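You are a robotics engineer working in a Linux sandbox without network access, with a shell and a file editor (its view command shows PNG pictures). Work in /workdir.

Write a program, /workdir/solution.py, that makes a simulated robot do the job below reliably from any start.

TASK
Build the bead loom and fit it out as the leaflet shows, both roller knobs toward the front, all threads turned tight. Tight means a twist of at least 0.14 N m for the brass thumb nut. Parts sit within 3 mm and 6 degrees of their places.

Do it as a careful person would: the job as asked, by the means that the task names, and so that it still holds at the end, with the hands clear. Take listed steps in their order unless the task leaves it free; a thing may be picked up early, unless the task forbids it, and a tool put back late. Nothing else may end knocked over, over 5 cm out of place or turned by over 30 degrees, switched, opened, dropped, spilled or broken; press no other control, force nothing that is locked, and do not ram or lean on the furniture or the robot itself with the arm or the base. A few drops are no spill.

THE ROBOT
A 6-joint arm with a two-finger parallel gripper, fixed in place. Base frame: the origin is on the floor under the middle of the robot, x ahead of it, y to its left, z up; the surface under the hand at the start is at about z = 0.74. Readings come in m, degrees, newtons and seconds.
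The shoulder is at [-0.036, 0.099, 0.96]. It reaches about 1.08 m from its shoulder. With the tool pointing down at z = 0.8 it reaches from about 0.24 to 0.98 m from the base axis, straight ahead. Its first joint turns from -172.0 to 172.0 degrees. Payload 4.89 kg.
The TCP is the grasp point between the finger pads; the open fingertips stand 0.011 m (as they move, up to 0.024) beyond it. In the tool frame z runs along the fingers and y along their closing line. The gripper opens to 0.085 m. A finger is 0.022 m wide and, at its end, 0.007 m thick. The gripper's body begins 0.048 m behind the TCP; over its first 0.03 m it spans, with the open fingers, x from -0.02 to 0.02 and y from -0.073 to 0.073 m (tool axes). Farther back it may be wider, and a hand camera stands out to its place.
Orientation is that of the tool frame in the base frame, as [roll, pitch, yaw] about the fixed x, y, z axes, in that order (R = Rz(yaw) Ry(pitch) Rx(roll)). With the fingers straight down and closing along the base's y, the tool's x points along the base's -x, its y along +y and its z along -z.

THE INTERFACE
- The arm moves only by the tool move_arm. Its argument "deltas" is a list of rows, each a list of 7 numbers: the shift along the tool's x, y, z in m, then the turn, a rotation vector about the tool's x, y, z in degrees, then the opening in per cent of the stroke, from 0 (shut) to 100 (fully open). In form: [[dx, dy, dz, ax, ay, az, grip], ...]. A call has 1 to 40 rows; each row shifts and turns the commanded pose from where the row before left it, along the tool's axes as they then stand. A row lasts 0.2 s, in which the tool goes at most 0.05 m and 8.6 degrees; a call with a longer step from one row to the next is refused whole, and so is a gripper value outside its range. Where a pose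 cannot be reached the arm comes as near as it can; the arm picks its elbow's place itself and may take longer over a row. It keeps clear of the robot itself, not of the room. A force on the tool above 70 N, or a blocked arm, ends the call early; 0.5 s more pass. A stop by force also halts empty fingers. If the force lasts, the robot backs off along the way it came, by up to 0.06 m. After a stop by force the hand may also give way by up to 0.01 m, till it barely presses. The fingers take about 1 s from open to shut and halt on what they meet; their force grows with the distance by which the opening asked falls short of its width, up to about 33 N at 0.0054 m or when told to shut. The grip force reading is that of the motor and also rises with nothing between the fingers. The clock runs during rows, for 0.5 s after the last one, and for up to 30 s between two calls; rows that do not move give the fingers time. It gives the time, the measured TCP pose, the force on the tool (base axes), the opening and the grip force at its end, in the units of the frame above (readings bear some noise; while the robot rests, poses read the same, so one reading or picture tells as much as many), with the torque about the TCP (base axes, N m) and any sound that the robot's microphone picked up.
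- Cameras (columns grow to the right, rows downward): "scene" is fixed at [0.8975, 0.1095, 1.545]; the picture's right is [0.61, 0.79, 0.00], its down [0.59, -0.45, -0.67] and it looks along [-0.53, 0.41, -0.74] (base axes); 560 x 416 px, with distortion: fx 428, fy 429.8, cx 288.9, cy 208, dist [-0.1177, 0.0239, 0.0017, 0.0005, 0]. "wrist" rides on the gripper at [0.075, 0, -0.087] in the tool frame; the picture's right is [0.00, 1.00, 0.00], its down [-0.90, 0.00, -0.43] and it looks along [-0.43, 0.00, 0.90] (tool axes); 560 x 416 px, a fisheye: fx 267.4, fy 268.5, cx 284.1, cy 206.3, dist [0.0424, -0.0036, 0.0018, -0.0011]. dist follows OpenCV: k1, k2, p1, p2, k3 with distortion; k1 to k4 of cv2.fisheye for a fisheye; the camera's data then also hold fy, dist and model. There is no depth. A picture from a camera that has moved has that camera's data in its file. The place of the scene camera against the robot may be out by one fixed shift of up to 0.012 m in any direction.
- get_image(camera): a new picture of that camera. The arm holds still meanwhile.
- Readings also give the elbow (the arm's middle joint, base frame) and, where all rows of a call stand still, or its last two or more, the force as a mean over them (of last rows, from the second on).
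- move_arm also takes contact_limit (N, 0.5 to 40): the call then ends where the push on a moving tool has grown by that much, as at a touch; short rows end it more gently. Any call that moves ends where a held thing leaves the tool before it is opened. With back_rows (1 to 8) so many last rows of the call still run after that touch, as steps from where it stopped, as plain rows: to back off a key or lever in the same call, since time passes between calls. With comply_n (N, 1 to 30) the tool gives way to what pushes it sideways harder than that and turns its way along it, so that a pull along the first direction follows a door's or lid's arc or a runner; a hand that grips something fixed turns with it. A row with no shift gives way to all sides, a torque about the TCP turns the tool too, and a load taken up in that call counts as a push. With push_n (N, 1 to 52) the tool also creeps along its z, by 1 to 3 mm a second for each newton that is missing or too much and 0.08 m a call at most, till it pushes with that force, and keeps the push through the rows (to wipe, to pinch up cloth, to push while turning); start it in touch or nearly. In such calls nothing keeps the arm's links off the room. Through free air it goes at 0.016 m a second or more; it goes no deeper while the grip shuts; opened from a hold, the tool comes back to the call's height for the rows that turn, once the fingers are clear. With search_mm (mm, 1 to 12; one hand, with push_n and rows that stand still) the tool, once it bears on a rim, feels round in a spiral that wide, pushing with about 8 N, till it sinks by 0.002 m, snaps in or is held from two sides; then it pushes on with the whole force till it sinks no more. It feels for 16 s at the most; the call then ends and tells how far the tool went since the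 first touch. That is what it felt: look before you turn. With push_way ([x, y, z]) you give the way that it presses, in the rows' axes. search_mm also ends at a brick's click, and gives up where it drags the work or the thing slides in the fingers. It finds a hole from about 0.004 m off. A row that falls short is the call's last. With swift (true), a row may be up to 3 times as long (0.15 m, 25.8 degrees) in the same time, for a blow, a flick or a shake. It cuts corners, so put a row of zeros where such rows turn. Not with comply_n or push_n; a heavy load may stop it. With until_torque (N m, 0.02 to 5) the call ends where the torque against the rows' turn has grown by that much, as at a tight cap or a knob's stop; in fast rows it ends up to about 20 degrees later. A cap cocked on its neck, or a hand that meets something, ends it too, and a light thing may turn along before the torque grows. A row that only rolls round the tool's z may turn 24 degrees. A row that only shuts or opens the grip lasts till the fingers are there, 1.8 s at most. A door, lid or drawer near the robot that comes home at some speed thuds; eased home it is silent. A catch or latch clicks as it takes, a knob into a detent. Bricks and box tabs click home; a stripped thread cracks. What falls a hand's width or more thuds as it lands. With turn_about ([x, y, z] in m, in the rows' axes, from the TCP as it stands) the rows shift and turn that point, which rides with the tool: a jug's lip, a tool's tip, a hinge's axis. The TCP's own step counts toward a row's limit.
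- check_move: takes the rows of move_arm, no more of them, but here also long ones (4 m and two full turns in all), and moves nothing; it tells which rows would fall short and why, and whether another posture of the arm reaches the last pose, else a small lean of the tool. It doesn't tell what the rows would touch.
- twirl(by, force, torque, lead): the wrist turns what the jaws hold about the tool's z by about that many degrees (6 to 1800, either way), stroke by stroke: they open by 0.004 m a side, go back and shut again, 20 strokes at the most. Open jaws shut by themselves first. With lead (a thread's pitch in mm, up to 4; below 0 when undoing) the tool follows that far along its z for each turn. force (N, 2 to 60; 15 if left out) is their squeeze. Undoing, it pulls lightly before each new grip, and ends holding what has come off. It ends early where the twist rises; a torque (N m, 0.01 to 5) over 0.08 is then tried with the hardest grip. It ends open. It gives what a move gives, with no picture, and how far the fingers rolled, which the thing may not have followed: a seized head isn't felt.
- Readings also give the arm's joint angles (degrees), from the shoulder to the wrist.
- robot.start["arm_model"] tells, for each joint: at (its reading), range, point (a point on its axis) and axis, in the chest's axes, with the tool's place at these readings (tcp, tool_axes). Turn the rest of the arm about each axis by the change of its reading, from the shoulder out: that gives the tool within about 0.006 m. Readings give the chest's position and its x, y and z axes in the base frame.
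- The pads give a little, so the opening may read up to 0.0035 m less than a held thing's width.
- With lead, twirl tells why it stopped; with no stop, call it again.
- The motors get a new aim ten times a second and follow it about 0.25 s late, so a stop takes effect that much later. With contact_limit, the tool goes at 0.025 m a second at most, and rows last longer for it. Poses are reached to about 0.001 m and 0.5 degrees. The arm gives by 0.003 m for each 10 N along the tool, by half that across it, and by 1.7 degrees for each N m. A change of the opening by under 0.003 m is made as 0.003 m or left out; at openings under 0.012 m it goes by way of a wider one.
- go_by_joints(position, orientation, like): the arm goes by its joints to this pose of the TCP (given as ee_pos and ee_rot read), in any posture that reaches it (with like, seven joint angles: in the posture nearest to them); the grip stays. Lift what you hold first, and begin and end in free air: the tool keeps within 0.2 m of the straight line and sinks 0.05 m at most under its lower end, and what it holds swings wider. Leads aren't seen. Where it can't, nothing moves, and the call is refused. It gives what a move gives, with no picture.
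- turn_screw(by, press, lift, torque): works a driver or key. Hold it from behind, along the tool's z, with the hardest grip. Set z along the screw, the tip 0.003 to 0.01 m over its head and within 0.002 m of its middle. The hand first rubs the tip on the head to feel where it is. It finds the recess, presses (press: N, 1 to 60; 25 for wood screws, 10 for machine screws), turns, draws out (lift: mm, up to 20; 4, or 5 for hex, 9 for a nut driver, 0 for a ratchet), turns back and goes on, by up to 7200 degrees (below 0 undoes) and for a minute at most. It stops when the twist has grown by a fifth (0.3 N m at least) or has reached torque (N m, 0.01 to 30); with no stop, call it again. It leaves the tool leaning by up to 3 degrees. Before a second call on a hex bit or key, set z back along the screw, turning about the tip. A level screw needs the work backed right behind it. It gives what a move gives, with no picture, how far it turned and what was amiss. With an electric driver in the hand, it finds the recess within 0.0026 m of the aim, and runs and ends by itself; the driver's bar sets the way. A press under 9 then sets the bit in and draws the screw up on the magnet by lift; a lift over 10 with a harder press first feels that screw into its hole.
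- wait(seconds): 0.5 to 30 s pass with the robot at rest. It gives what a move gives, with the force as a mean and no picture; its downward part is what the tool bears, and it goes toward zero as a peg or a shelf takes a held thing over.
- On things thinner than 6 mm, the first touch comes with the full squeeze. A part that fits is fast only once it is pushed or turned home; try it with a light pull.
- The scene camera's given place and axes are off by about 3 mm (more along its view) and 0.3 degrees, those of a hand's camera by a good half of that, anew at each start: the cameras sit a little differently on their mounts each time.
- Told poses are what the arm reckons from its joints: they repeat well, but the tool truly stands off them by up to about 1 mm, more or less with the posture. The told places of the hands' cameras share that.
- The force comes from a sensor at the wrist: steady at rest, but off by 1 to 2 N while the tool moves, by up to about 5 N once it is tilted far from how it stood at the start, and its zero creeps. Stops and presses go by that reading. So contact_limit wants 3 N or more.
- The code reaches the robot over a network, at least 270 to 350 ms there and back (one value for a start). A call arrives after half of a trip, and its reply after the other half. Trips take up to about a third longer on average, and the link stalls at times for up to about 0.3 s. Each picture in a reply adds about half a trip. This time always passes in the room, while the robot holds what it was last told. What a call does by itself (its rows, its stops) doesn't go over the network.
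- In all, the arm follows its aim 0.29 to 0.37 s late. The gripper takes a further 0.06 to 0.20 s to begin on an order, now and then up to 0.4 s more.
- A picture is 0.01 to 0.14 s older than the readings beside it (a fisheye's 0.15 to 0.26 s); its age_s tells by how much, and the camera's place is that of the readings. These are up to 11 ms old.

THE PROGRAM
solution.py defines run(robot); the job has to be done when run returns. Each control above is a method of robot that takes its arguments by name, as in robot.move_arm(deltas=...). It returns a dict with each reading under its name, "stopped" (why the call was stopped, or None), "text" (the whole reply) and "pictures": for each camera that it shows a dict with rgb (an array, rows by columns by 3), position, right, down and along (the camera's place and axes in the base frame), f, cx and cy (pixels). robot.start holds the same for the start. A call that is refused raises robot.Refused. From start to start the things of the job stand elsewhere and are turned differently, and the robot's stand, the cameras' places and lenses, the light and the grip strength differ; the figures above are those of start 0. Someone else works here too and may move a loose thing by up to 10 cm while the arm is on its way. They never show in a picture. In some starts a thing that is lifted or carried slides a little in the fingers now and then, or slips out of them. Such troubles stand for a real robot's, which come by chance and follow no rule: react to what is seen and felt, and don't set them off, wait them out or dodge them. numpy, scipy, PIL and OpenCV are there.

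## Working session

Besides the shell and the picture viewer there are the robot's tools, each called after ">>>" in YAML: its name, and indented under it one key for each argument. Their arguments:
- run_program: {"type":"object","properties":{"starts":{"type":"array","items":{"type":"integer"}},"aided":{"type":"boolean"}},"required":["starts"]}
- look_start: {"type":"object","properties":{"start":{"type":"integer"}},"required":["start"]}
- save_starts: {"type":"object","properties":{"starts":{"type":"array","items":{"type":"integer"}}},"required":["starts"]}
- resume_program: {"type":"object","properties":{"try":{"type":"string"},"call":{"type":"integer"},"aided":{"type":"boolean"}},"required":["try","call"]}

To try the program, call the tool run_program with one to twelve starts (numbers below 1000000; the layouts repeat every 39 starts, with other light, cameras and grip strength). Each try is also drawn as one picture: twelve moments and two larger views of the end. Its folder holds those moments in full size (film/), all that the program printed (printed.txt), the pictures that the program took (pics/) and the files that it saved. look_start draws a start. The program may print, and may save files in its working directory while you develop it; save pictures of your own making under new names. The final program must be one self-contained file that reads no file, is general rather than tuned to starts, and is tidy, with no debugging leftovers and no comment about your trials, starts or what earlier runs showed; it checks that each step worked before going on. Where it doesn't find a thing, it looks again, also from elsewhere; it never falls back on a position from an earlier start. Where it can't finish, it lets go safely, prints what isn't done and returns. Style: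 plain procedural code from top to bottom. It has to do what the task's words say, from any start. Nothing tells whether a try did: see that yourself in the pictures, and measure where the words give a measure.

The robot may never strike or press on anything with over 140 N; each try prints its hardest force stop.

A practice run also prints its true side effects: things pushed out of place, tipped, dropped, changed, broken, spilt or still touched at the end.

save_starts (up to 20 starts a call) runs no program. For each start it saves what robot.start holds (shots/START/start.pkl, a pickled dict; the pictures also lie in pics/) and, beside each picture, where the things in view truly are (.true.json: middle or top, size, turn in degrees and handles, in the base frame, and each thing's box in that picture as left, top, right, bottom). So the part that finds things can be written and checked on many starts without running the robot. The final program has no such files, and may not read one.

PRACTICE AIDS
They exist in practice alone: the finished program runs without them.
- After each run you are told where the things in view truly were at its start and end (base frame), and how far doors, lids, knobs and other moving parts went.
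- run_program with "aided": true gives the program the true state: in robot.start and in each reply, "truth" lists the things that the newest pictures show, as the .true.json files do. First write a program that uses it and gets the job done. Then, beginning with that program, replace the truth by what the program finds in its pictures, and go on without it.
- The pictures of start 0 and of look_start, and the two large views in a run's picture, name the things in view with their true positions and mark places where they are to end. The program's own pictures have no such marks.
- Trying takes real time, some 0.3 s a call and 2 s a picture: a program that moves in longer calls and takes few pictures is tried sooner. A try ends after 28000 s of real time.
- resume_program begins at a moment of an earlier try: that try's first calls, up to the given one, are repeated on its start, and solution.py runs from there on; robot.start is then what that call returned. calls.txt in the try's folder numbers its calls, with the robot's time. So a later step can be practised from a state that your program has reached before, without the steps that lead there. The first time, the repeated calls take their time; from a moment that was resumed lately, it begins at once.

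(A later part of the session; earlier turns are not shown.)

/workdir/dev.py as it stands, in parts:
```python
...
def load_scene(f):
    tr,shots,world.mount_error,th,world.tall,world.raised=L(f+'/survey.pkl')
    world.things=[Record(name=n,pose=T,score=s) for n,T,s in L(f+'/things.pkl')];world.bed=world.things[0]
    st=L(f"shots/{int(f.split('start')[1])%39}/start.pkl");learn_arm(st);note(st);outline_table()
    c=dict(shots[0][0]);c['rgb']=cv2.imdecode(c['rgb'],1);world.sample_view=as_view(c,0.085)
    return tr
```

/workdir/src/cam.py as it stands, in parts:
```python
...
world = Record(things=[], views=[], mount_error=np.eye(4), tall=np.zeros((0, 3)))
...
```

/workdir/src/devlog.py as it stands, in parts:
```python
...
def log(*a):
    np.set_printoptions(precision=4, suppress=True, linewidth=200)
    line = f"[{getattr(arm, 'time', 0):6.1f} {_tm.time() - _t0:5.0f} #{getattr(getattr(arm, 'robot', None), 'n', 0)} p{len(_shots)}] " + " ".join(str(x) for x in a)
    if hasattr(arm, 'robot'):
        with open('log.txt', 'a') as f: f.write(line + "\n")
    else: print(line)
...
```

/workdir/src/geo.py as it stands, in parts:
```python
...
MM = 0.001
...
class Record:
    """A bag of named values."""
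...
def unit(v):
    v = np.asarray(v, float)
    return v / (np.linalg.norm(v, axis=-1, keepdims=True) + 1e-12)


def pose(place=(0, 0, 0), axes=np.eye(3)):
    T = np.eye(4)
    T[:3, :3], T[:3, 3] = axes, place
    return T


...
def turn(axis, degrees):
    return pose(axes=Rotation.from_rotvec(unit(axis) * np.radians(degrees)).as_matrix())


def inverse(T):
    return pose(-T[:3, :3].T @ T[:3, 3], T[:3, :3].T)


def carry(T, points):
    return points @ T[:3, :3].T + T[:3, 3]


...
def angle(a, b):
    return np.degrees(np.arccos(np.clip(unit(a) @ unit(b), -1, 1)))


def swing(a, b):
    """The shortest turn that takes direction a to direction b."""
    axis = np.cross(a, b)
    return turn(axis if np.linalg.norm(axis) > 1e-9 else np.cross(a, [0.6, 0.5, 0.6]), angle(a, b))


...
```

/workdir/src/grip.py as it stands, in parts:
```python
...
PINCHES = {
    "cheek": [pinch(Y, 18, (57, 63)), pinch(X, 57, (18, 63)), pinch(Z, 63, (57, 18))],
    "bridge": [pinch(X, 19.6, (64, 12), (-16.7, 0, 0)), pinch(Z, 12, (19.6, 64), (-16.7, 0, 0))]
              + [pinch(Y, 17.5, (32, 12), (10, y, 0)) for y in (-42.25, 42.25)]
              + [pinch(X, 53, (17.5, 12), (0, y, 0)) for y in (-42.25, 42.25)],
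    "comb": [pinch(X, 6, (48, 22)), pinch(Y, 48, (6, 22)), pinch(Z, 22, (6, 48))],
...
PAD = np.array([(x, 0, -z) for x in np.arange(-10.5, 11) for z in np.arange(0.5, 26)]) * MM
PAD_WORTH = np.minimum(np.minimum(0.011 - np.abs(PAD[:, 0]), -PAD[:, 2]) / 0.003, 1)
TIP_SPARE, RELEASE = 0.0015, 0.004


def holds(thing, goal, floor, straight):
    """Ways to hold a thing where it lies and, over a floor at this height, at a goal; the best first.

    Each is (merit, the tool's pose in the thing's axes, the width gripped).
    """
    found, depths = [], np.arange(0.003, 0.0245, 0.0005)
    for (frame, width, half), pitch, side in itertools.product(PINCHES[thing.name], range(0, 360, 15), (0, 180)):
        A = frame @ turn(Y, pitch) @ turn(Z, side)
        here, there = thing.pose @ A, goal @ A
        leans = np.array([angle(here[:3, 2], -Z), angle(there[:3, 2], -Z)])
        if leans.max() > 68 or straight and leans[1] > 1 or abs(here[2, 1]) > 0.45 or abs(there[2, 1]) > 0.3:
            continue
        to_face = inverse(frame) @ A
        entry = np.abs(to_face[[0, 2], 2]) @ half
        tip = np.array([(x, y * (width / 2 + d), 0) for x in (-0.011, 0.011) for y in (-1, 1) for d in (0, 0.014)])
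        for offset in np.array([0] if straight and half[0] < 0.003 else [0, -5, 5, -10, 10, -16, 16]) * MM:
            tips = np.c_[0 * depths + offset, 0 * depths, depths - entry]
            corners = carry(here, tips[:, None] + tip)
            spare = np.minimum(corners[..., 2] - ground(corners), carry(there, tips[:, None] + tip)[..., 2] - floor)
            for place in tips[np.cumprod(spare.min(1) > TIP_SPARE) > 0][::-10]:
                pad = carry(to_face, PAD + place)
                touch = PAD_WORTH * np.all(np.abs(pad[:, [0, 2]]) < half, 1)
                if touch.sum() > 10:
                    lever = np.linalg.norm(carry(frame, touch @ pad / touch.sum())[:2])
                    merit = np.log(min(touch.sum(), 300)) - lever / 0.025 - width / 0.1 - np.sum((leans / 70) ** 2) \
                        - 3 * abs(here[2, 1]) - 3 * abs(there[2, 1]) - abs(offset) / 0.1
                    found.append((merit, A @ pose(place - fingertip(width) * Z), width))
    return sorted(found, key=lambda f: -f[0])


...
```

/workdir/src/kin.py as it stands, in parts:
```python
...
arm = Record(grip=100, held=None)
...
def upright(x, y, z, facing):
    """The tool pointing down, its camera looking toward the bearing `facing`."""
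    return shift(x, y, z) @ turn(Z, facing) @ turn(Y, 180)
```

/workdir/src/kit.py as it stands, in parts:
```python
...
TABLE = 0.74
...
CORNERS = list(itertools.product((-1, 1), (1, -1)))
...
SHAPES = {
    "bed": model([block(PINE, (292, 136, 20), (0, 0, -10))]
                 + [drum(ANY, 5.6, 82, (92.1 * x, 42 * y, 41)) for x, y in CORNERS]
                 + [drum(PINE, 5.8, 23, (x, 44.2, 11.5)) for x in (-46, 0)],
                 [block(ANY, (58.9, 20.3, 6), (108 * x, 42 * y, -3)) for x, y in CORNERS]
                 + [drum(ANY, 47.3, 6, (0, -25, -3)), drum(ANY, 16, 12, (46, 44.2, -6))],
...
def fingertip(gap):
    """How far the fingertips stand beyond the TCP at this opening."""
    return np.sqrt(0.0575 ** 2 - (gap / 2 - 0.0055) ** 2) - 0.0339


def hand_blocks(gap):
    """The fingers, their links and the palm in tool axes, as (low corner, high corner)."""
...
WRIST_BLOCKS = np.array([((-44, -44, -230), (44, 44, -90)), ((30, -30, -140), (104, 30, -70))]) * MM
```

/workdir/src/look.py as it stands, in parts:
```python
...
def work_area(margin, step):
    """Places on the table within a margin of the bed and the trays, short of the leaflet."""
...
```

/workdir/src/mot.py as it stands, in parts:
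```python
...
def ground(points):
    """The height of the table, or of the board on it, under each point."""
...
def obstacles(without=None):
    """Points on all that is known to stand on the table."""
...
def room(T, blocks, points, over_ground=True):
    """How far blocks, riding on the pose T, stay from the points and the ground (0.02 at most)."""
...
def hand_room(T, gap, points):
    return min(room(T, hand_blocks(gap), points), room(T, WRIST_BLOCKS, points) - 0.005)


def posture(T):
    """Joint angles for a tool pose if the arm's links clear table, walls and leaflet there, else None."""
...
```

View /workdir/v/a.png

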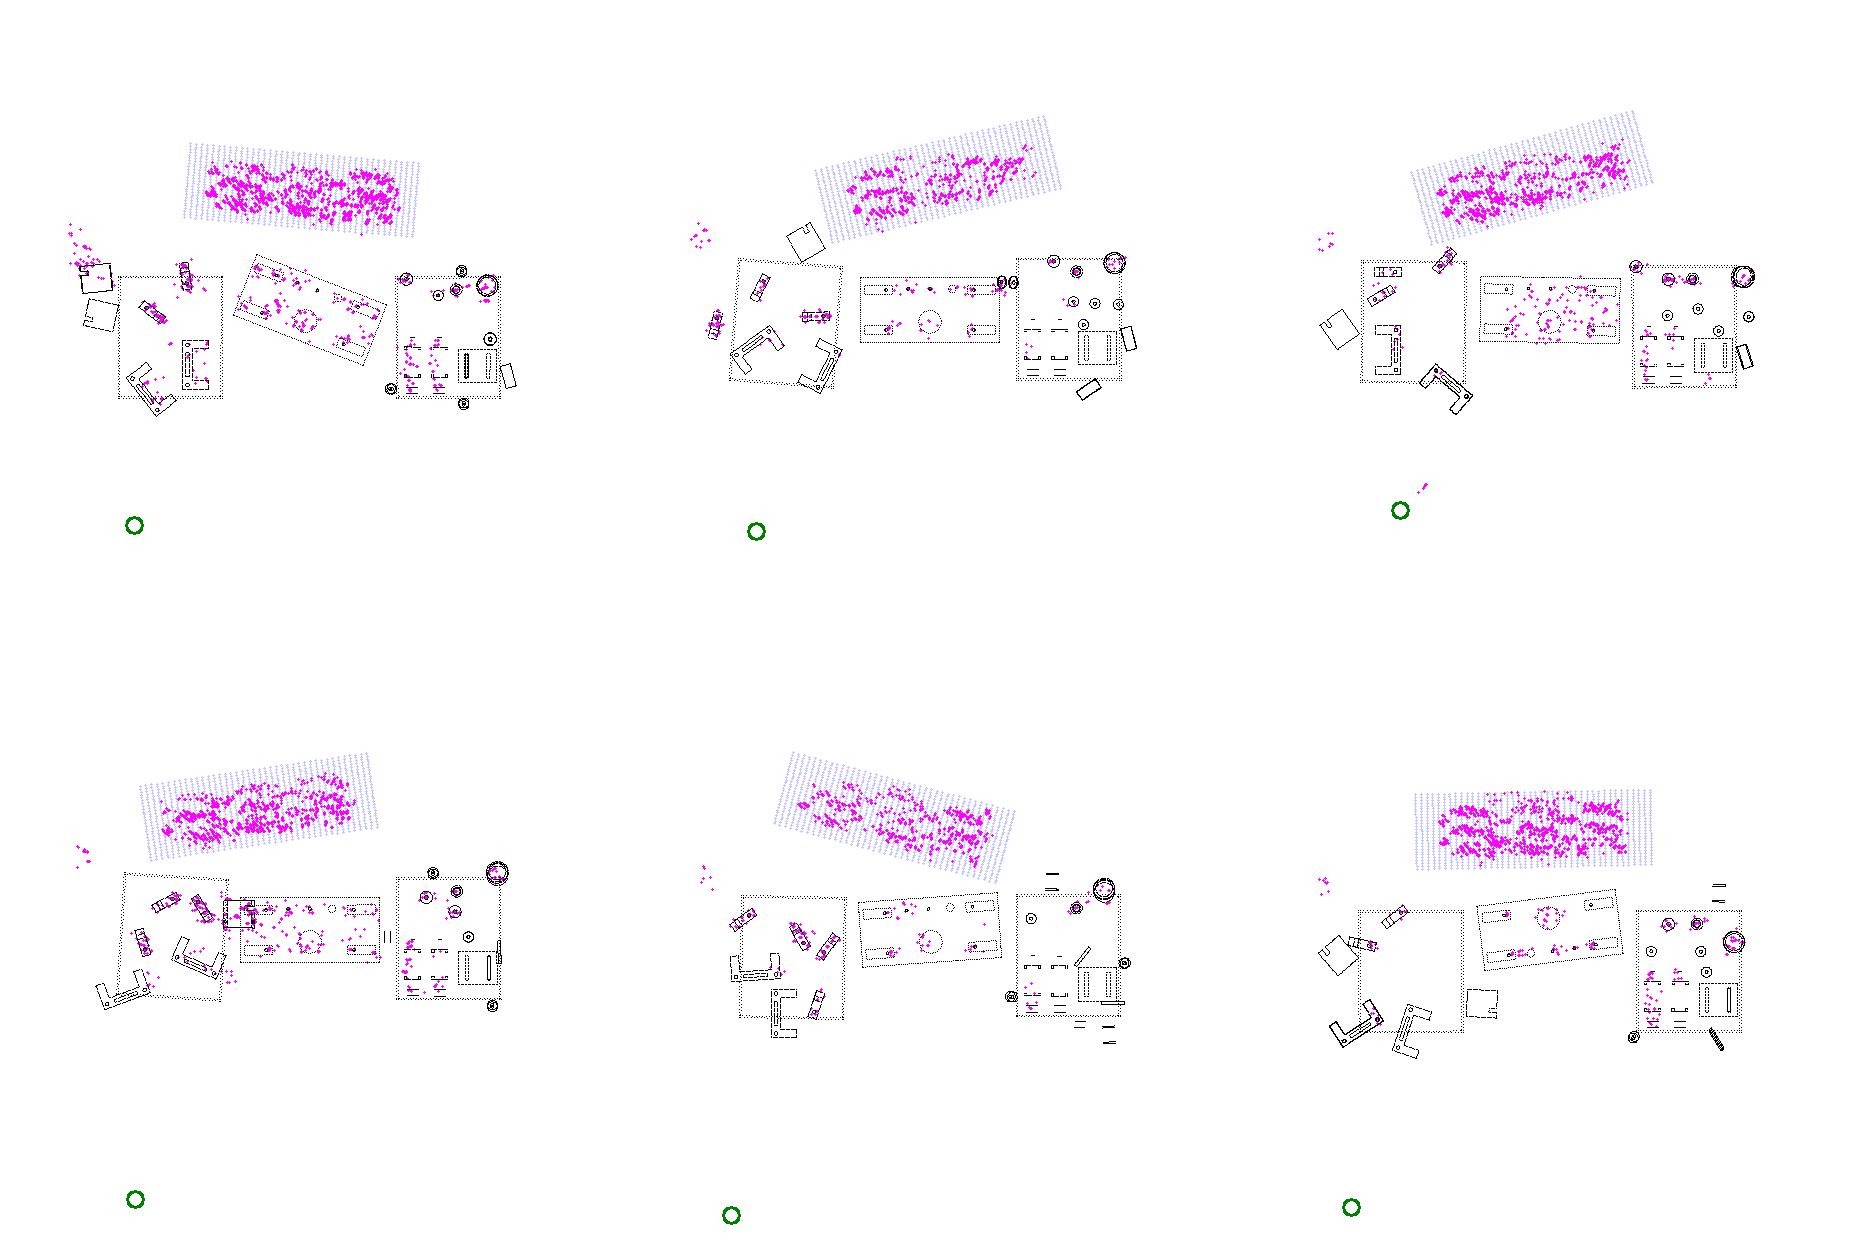

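```bash
cd /workdir && python3 - <<'E'
s=open('src/grip.py').read()
i=s.index('def holds(')
s=s[:i]+'''def grasps(thing, goal, straight):
    """Ways to grip a thing where it lies and hold it at a goal (with the tool upright, if `straight`).

    Each is (merit, the tool's pose in the thing's axes, the width gripped); the best come first.
    """
    found, depths = [], np.arange(0.003, 0.0245, 0.0005)
    floor = carry(goal, SHAPES[thing.name].points)[:, 2].min()
    floor = max(floor, ground(goal[:3, 3]))
    for (frame, width, half), pitch, side in itertools.product(PINCHES[thing.name], range(0, 360, 15), (0, 180)):
        A = frame @ turn(Y, pitch) @ turn(Z, side)
        here, there = thing.pose @ A, goal @ A
        leans = np.array([angle(here[:3, 2], -Z), angle(there[:3, 2], -Z)])
        if leans.max() > 68 or straight and leans[1] > 1 or abs(here[2, 1]) > 0.45 or abs(there[2, 1]) > 0.3:
            continue
        to_face = inverse(frame) @ A
        entry = np.abs(to_face[[0, 2], 2]) @ half
        tip = np.array([(x, y * (width / 2 + d), 0) for x in (-0.011, 0.011) for y in (-1, 1) for d in (0, 0.012)])
        for offset in np.array([0] if straight and half[0] < 0.003 else [0, -4, 4, -8, 8, -12, 12, -18, 18]) * MM:
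            tips = np.c_[0 * depths + offset, 0 * depths, depths - entry]
            corners = carry(here, tips[:, None] + tip)
            spare = np.minimum(corners[..., 2] - ground(corners), carry(there, tips[:, None] + tip)[..., 2] - floor)
            for place in tips[np.cumprod(spare.min(1) > (TIP_SPARE if straight else TIP_SPARE / 2)) > 0][::-8]:
                pad = carry(to_face, PAD + place)
                touch = PAD_WORTH * np.all(np.abs(pad[:, [0, 2]]) < half, 1)
                if touch.sum() > 6:
                    lever = np.linalg.norm(carry(frame, touch @ pad / touch.sum())[:2])
                    merit = np.log(min(touch.sum(), 300)) - lever / 0.025 - width / 0.1 - np.sum((leans / 60) ** 2) \\
                        - 3 * abs(here[2, 1]) - 3 * abs(there[2, 1]) - abs(offset) / 0.1
                    found.append((merit, A @ pose(place - fingertip(width) * Z), width))
    return sorted(found, key=lambda f: -f[0])


def backed_off(T, length):
    """A tool pose drawn back as nearly upward as the fingers can slide along what they straddle."""
    return pose(length * unit(Z - T[2, 1] * T[:3, 1])) @ T


def room_to_work(T, width, slack, rise, points):
    """The hand's room at a pose, open and shut, if the arm can reach it from above; else none."""
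    joints = posture(T) if hand_room(T, width, points[:0]) > TIP_SPARE / 3 else None
    above = None if joints is None else posture(backed_off(T, rise))
    if above is None or abs(joints[5] - above[5]) > 1:
        return -1
    stages = [(T, width)] + [(backed_off(T, length), width + 2 * slack) for length in (0, 0.02)]
    beside = min(room(P, hand_blocks(gap), points, False) for P, gap in stages)
    return min(beside, room(T, WRIST_BLOCKS, points) - 0.005)


def plan_transfer(thing, goals, rise, straight=False, sequel=None):
    """The best way to take a thing to one of these goals, which differ only in place and heading.

    sequel: a test that the thing must pass once it is at the goal.
    """
    points, own = obstacles(thing), carry(thing.pose, SHAPES[thing.name].points)
    best, failures, verdicts = None, 0, {}
    for merit, grasp, width in grasps(thing, goals[0], straight) if goals else []:
        if best and merit < best.merit + 0.05 or failures > 25:
            break
        T = thing.pose @ grasp
        options = [(merit - cost - max(0, 0.005 - space) / 0.004, slack) for slack, cost in ((0.007, 0), (0.004, 0.25))
                   for space in [room_to_work(T, width, slack, APPROACH, points)] if space > 0.0015]
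        if not options or room(T, hand_blocks(width + 0.004), own, False) < MM:
            continue
        merit, slack = max(options)
        failures += 1
        for rank, goal in enumerate(goals):
            if best and merit - 0.002 * rank < best.merit + 0.05:
                break
            space = room_to_work(goal @ grasp, width, RELEASE, rise, points) if verdicts.get(rank, True) else 0
            total = merit - 0.002 * rank - max(0, 0.005 - space) / 0.004
            if space > 0.0015 and (not best or total > best.merit):
                if rank not in verdicts:
                    verdicts[rank] = not sequel or supposing(thing, goal, sequel)
                if verdicts[rank]:
                    best = Record(merit=total, grasp=grasp, width=width, slack=slack, goal=goal)
    return best


def supposing(thing, T, test):
    """The outcome of a test on a thing, supposing that it lay at this pose."""
    actual, thing.pose = thing.pose, T
    outcome = bool(test(thing))
    thing.pose = actual
    return outcome


def resting_places(thing, up):
    """Poses, with this axis up, on free and level places of the table or a tray; the handiest first."""
    T = swing(up, Z)
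    body = carry(T, SHAPES[thing.name].edges)
    spots = work_area(0.12, 0.012)
    spots = spots[[cv2.pointPolygonTest(world.table, tuple(s[:2]), True) > 0.015 for s in spots]]
    spots[:, 2] = ground(spots)
    points = obstacles(thing)
    tree = cKDTree(points[points[:, 2] > TABLE + 0.0095, :2])
    reach = np.linalg.norm(spots[:, :2] - arm.pivots[0][:2], axis=1)
    merit = np.minimum(tree.query(spots[:, :2])[0], 0.08) - 0.3 * np.maximum(np.abs(reach - 0.56) - 0.12, 0) \\
        - 0.02 * np.linalg.norm(spots - thing.pose[:3, 3], axis=1)
    chosen, goals = [], []
    for spot in spots[np.argsort(-merit)]:
        if len(chosen) < 8 and spot[2] < TABLE + 0.012 and all(np.linalg.norm(spot - s) > 0.035 for s in chosen):
            count = len(goals)
            for heading in range(0, 360, 20):
                P = pose(spot - body[:, 2].min() * Z) @ turn(Z, heading)
                rim = carry(P, body[::3] + 0.007 * unit(body[::3] * [1, 1, 0]))
                if np.all(np.abs(ground(rim) - spot[2]) < MM) and tree.query(rim[:, :2])[0].min() > 0.006:
                    goals.append(P @ T)
            chosen += [spot] * (len(goals) > count)
    return goals


def plan_set_down(thing, ups, sequel=None):
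    """The best way to put a thing on a free place with one of these axes up, the first if it can be."""
    for up in ups:
        plan = plan_transfer(thing, resting_places(thing, up), APPROACH, sequel=sequel)
        if plan:
            return plan
    return None
'''
s=s.replace("TIP_SPARE, RELEASE = 0.0015, 0.004","TIP_SPARE, RELEASE, APPROACH = 0.0015, 0.004, 0.04")
open('src/grip.py','w').write(s)
E
cat > src/plan.py <<'E'


# ---------------------------------------------------------------- the leaflet's steps

POCKET, RECESS, HOLE, ROD = 5, 5, 12, 82
CHEEK_TOP = 63 - POCKET
OUTWARD = {1: np.eye(4), -1: turn(Z, 180)}
KNOB_FRONT = pose(axes=np.transpose([Z, X, Y]))
AXLE_REST = np.array([13.2, 0, 19.3]) * MM


def seat(name, at, entry, axes=np.eye(4), hosts=()):
    """A part's place in the bed's axes, and how far above it the part first meets the loom (mm)."""
    return Record(name=name, local=pose(np.array(at) * MM) @ axes, entry=entry * MM, hosts=hosts, part=None)


FITTINGS = [seat("tin", (0, -25, 13 - RECESS), RECESS), seat("needle case", (46, 44.2, 30 - HOLE), HOLE),
            seat("blue spool", (0, 44.2, 18), 23), seat("red spool", (-46, 44.2, 18), 23)]
CHEEKS = {(x, y): seat("cheek", (107.5 * x, 42 * y, CHEEK_TOP - 31.5), ROD + POCKET, OUTWARD[x]) for x, y in CORNERS}
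ROLLERS = [seat("roller", (120.7 * x, 0, CHEEK_TOP - 12.2), 24.2, KNOB_FRONT, [CHEEKS[x, -1], CHEEKS[x, 1]])
           for x in OUTWARD]
BRIDGES = {x: seat("bridge", (109.1 * x, 0, CHEEK_TOP + 6), ROD - CHEEK_TOP, OUTWARD[x]) for x in OUTWARD}
NUTS = [seat("nut", (92.1 * x, 42 * y, CHEEK_TOP + 19), ROD - CHEEK_TOP - 12) for x, y in CORNERS]
COMBS = [seat("comb", (92.3 * x, 0, CHEEK_TOP + 14), 9, OUTWARD[x], [BRIDGES[x]]) for x in OUTWARD]
SEATS = [*FITTINGS, *CHEEKS.values(), *ROLLERS, *BRIDGES.values(), *NUTS, *COMBS]
HOVER = 0.008


def seat_pose(place):
    """Where a part is to sit, going by the bed or by the parts that take it."""
    T = world.bed.pose @ place.local
    if place.name == "roller":
        front, back = (carry(host.part.pose, AXLE_REST) for host in place.hosts)
        return pose([*(front + back)[:2] / 2, T[2, 3]], swing(T[:3, 2], (back - front) * [1, 1, 0])[:3, :3] @ T[:3, :3])
    if place.name == "comb":
        return place.hosts[0].part.pose @ inverse(place.hosts[0].local) @ place.local
    return T


def upright_axis(name):
    return X if name == "roller" else Z


def plan_seating(thing, place):
    """The best way to take a thing straight to its seat, if it stands upright."""
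    if angle(thing.pose[:3, :3] @ upright_axis(thing.name), Z) > (25 if thing.name == "bridge" else 5):
        return None
    step = {"cheek": 360, "bridge": 360, "roller": 360, "comb": 180}.get(thing.name, 30)
    goals = [seat_pose(place) @ turn(Z, heading) for heading in range(0, 360, step)]
    return plan_transfer(thing, goals, max(APPROACH, place.entry + HOVER), True)


def plan_righting(thing, place):
    """The best way to set a thing down upright, so that it can be seated from there."""
    return plan_set_down(thing, [upright_axis(thing.name)], lambda t: plan_seating(t, place))


def lying_axes(thing):
    """The axes that could point up if a thing were put down about as it lies; the nearest first."""
    axes = [X, Z] if SHAPES[thing.name].solids[0].round else [X, -X, Y, -Y, Z, -Z]
    steady = {"roller": [X], "tin": [Z, -Z], "bridge": [Z, -Z], "comb": [X, -X, Z]}.get(thing.name, axes)
    return sorted(steady, key=lambda axis: -thing.pose[2, :3] @ axis)[:3]


def plan_turning(thing, place):
    """The best way to put a thing down so that it can be set upright from there."""
    return plan_set_down(thing, lying_axes(thing), lambda t: plan_righting(t, place))
E
echo "geo kit cam kin mot look grip plan" > src/ORDER
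cat > t15.py <<'E'
from dev import *
for f in sys.argv[1:]:
    load_scene(f);print(f)
    for s in SEATS: s.part=None
    for s in SEATS:
        c=[t for t in world.things if t.name==s.name and not getattr(t,'done',0)]
        if not c: print('  missing',s.name); t=Record(name=s.name,pose=None);world.things.append(t)
        else:
            t=c[0];t0=time.time();tilt=angle(t.pose[:3,:3]@upright_axis(t.name),Z);r=np.hypot(t.pose[0,3]-.06,t.pose[1,3])
            for fn in (plan_seating,plan_righting,plan_turning):
                p=fn(t,s)
                if p: break
            if p is None: print('  **',t.name,round(tilt),round(r,2),'none',round(time.time()-t0,1))
            else:
                a,b=t.pose@p.grasp,p.goal@p.grasp
                if fn is not plan_seating or p.merit<3.5 or os.environ.get('V'): print('  ',fn.__name__[5:],t.name,'tilt',round(tilt),'r',round(r,2),'merit',round(p.merit,2),'w',p.width,'slack',p.slack,'lean',round(angle(a[:3,2],-Z)),round(angle(b[:3,2],-Z)),'g',p.grasp[:3,3]*1e3,'->',p.goal[:3,3],round(time.time()-t0,1))
        t.pose=seat_pose(s);t.done=1;s.part=t
E
V=1 python3 t15.py runs/011_start4; python3 t15.py runs/011_start{8,21,24,37} runs/010_start14
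```

```text
runs/011_start4
   seating tin tilt 0 r 0.89 merit 3.53 w 0.046 slack 0.007 lean 0 0 g [-0.      0.     18.8723] -> [0.418  0.4283 0.7681] 1.7
   seating needle case tilt 0 r 0.84 merit 4.35 w 0.015 slack 0.007 lean 0 0 g [-0.      0.     29.5652] -> [0.4859 0.4763 0.7781] 0.1
   seating blue spool tilt 3 r 0.84 merit 4.24 w 0.026000000000000002 slack 0.007 lean 3 0 g [-0.      0.     17.1088] -> [0.443  0.4929 0.7781] 0.1
   seating red spool tilt 0 r 0.77 merit 4.24 w 0.026000000000000002 slack 0.007 lean 0 0 g [-0.      0.     17.1088] -> [0.4001 0.5095 0.7781] 0.1
   turning cheek tilt 90 r 0.45 merit 4.74 w 0.057 slack 0.004 lean 0 0 g [-0.     10.7996 -8.    ] -> [0.3791 0.3076 0.749 ] 1.1
   turning cheek tilt 85 r 0.52 merit 5.04 w 0.057 slack 0.007 lean 5 0 g [  0.     -10.7996   0.    ] -> [0.3791 0.3076 0.749 ] 2.7
   seating cheek tilt 0 r 0.53 merit 5.52 w 0.018000000000000002 slack 0.007 lean 0 0 g [-0.     -0.     30.9934] -> [0.5425 0.452  0.7865] 0.0
   seating cheek tilt 0 r 0.45 merit 5.52 w 0.018000000000000002 slack 0.007 lean 0 0 g [-0.     -0.     30.9934] -> [0.5122 0.3737 0.7866] 0.0
   seating roller tilt 0 r 0.67 merit 4.09 w 0.024 slack 0.007 lean 0 0 g [13.2314  0.      0.    ] -> [0.5396 0.4081 0.8059] 0.1
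   seating roller tilt 0 r 0.72 merit 4.09 w 0.024 slack 0.007 lean 0 0 g [13.2314  0.      0.    ] -> [0.3145 0.4952 0.8059] 0.1
   seating bridge tilt 0 r 0.36 merit 3.75 w 0.019600000000000003 slack 0.007 lean 0 0 g [-16.7     0.     18.939] -> [0.5288 0.4123 0.8241] 0.3
   seating bridge tilt 0 r 0.29 merit 2.56 w 0.0175 slack 0.007 lean 0 0 g [10.     42.25   23.0081] -> [0.3253 0.491  0.8241] 0.4
   righting nut tilt 15 r 0.74 merit 3.41 w 0.022 slack 0.007 lean 15 0 g [ 4.      0.     18.3364] -> [0.4511 0.2836 0.7465] 2.4
   righting nut tilt 15 r 0.61 merit 3.41 w 0.022 slack 0.007 lean 15 0 g [ 4.      0.     17.8364] -> [0.4511 0.2836 0.7465] 2.4
   righting nut tilt 17 r 0.87 merit 3.4 w 0.022 slack 0.007 lean 17 0 g [ 4.      0.     18.3364] -> [0.4511 0.2836 0.7465] 2.2
   seating nut tilt 0 r 0.8 merit 2.87 w 0.022 slack 0.007 lean 0 0 g [-0.     -0.     22.8364] -> [0.4978 0.3792 0.8371] 1.3
   seating comb tilt 2 r 0.77 merit 4.3 w 0.006 slack 0.007 lean 2 0 g [-0.      0.     24.0456] -> [0.5132 0.4183 0.8321] 0.6
   turning comb tilt 90 r 0.84 merit 3.2 w 0.048 slack 0.007 lean 0 0 g [18.5426 -0.      8.    ] -> [0.4511 0.2836 0.743 ] 3.9
runs/011_start8
   righting tin tilt 0 r 0.94 merit 3.86 w 0.046 slack 0.007 lean 15 15 g [-1.1203  0.3002 11.1262] -> [0.4007 0.3213 0.753 ] 2.8
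   righting red spool tilt 46 r 0.74 merit 3.78 w 0.026000000000000002 slack 0.007 lean 16 30 g [ 9.8486  0.     17.0583] -> [0.4007 0.3213 0.758 ] 0.5
   turning cheek tilt 90 r 0.62 merit 5.01 w 0.063 slack 0.007 lean 0 0 g [-0.    -9.386  0.   ] -> [0.1607 0.5253 0.7571] 1.3
   seating nut tilt 0 r 0.81 merit 2.01 w 0.022 slack 0.007 lean 0 0 g [ 0.     -0.     22.8364] -> [0.3326 0.5073 0.8369] 0.6
   seating nut tilt 0 r 0.82 merit 2.87 w 0.022 slack 0.007 lean 0 0 g [-0.      0.     22.8364] -> [0.3326 0.4233 0.8369] 2.1
   seating nut tilt 0 r 0.86 merit 2.87 w 0.022 slack 0.007 lean 0 0 g [-0.     -0.     22.8364] -> [0.5168 0.5073 0.8369] 2.0
   seating nut tilt 0 r 0.9 merit 2.87 w 0.022 slack 0.007 lean 0 0 g [-0.     -0.     22.8364] -> [0.5168 0.4233 0.8369] 2.1
   turning comb tilt 101 r 0.76 merit 3.37 w 0.022 slack 0.007 lean 13 0 g [21.3364 -0.      0.    ] -> [0.4007 0.3213 0.743 ] 2.5
   turning comb tilt 84 r 0.88 merit 3.14 w 0.048 slack 0.007 lean 7 0 g [18.5426 -0.      8.    ] -> [0.1967 0.4293 0.7511] 7.0
runs/011_start21
   righting tin tilt 15 r 0.87 merit 3.93 w 0.046 slack 0.007 lean 0 15 g [-1.1598 -0.     11.1262] -> [0.409  0.2774 0.753 ] 2.4
   righting cheek tilt 90 r 0.4 merit 3.43 w 0.057 slack 0.007 lean 30 60 g [ 0.     13.1853 16.8501] -> [0.145  0.4094 0.7796] 0.2
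   righting bridge tilt 7 r 0.27 merit 2.92 w 0.019600000000000003 slack 0.007 lean 26 30 g [-16.7    -12.0676  20.9016] -> [0.145  0.4334 0.7541] 1.3
   seating nut tilt 0 r 0.77 merit 2.09 w 0.022 slack 0.007 lean 0 0 g [ 0.     -0.     22.8364] -> [0.2817 0.4652 0.8369] 0.7
   seating nut tilt 0 r 0.75 merit 2.87 w 0.022 slack 0.007 lean 0 0 g [ 0.     -0.     22.8364] -> [0.2801 0.3812 0.8369] 1.9
   seating nut tilt 0 r 0.69 merit 2.87 w 0.022 slack 0.007 lean 0 0 g [ 0.     -0.     22.8364] -> [0.4659 0.4616 0.8368] 1.8
   seating nut tilt 3 r 0.84 merit 2.99 w 0.022 slack 0.007 lean 3 0 g [ 0.     -0.     21.8364] -> [0.4643 0.3776 0.8368] 0.1
   turning comb tilt 114 r 0.79 merit 3.15 w 0.048 slack 0.007 lean 24 0 g [18.5426 -0.      0.    ] -> [0.493  0.2774 0.743 ] 1.1
  missing comb
runs/011_start24
   righting tin tilt 19 r 1.02 merit 2.5 w 0.046 slack 0.007 lean 30 45 g [ 4.2737 -2.4674 10.5917] -> [0.5569 0.433  0.753 ] 3.2
   righting needle case tilt 1 r 0.93 merit 4.22 w 0.015 slack 0.007 lean 16 15 g [-7.5214  0.     28.0704] -> [0.5569 0.433  0.77  ] 1.3
   righting cheek tilt 67 r 0.64 merit 3.78 w 0.057 slack 0.007 lean 7 60 g [ 0.     10.3503 26.7604] -> [0.0529 0.553  0.7796] 1.1
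   righting nut tilt 16 r 0.93 merit 2.96 w 0.022 slack 0.007 lean 14 30 g [ 2.5211 -0.     20.3666] -> [0.1969 0.649  0.7546] 2.6
   righting nut tilt 17 r 0.85 merit 3.4 w 0.022 slack 0.007 lean 17 0 g [ 4.      0.     17.8364] -> [0.2089 0.445  0.7546] 2.5
   seating nut tilt 2 r 0.89 merit 2.76 w 0.022 slack 0.007 lean 2 0 g [ 0.     -0.     18.8364] -> [0.5169 0.6073 0.8368] 2.0
   turning nut tilt 90 r 0.76 merit 3.54 w 0.022 slack 0.007 lean 15 15 g [15.9456  0.     -8.4137] -> [0.2209 0.433  0.7588] 2.9
   seating comb tilt 0 r 0.92 merit 1.78 w 0.006 slack 0.007 lean 0 0 g [  0.     -18.      29.5456] -> [0.5172 0.5653 0.8319] 0.6
runs/011_start37
   righting tin tilt 19 r 1.04 merit 1.61 w 0.046 slack 0.007 lean 34 45 g [ 6.7394 -6.7394 20.8447] -> [0.5476 0.4555 0.753 ] 4.5
   righting needle case tilt 0 r 0.97 merit 4.23 w 0.015 slack 0.007 lean 15 15 g [ 7.5214  0.     28.0704] -> [0.5476 0.4555 0.77  ] 1.1
   righting blue spool tilt 90 r 0.88 merit 1.37 w 0.026000000000000002 slack 0.007 lean 33 60 g [18.2702 -4.8955 10.9204] -> [0.5476 0.4315 0.758 ] 0.3
   turning red spool tilt 90 r 0.97 merit 3.83 w 0.026000000000000002 slack 0.007 lean 15 15 g [ 17.4405   0.     -12.9554] -> [0.5476 0.4555 0.7528] 1.0
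   righting nut tilt 14 r 0.98 merit 2.5 w 0.022 slack 0.007 lean 31 45 g [ 7.5663  0.     18.88  ] -> [0.5476 0.4555 0.7465] 6.4
   righting nut tilt 19 r 0.74 merit 3.42 w 0.022 slack 0.007 lean 19 0 g [-0.      0.     18.3364] -> [0.5836 0.4315 0.7465] 2.5
   seating nut tilt 0 r 0.88 merit 2.87 w 0.022 slack 0.007 lean 0 0 g [ 0.     -0.     22.8364] -> [0.5647 0.6478 0.8367] 1.9
   righting nut tilt 90 r 0.83 merit 1.83 w 0.022 slack 0.007 lean 30 60 g [14.2458  0.     17.4624] -> [0.5836 0.4315 0.7465] 2.3
runs/010_start14
   righting tin tilt 0 r 0.98 merit 3.86 w 0.046 slack 0.007 lean 15 15 g [ 0.8201  0.8201 11.1262] -> [0.5832 0.4263 0.753 ] 2.7
   righting needle case tilt 0 r 0.94 merit 4.23 w 0.015 slack 0.007 lean 15 15 g [-7.5214  0.     28.0704] -> [0.5832 0.4263 0.77  ] 1.1
   righting blue spool tilt 90 r 1.01 merit 3.0 w 0.026000000000000002 slack 0.007 lean 45 45 g [11.1376 -0.     16.7944] -> [0.5832 0.4263 0.758 ] 0.4
   righting cheek tilt 90 r 0.51 merit 3.57 w 0.057 slack 0.007 lean 45 45 g [ -0.     -12.3301  23.6438] -> [0.3312 0.4143 0.7715] 0.2
   righting cheek tilt 90 r 0.53 merit 3.4 w 0.057 slack 0.007 lean 30 60 g [-0.     13.8862 12.636 ] -> [0.0912 0.5343 0.7795] 0.2
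   seating nut tilt 0 r 0.91 merit 2.87 w 0.022 slack 0.007 lean 0 0 g [-0.      0.     22.8364] -> [0.5717 0.5518 0.8368] 2.0
   seating nut tilt 0 r 0.89 merit 2.87 w 0.022 slack 0.007 lean 0 0 g [ 0.     -0.     22.8364] -> [0.5614 0.6352 0.8368] 0.8
   seating nut tilt 0 r 0.83 merit 2.87 w 0.022 slack 0.007 lean 0 0 g [-0.      0.     22.8364] -> [0.3889 0.5293 0.8366] 1.5
   righting nut tilt 19 r 0.69 merit 3.42 w 0.022 slack 0.007 lean 19 0 g [-0.      0.     17.8364] -> [0.5952 0.3903 0.7465] 2.3
   righting comb tilt 14 r 0.84 merit 5.18 w 0.006 slack 0.007 lean 14 0 g [-0.      0.     13.5456] -> [0.5952 0.3903 0.751 ] 5.2
```

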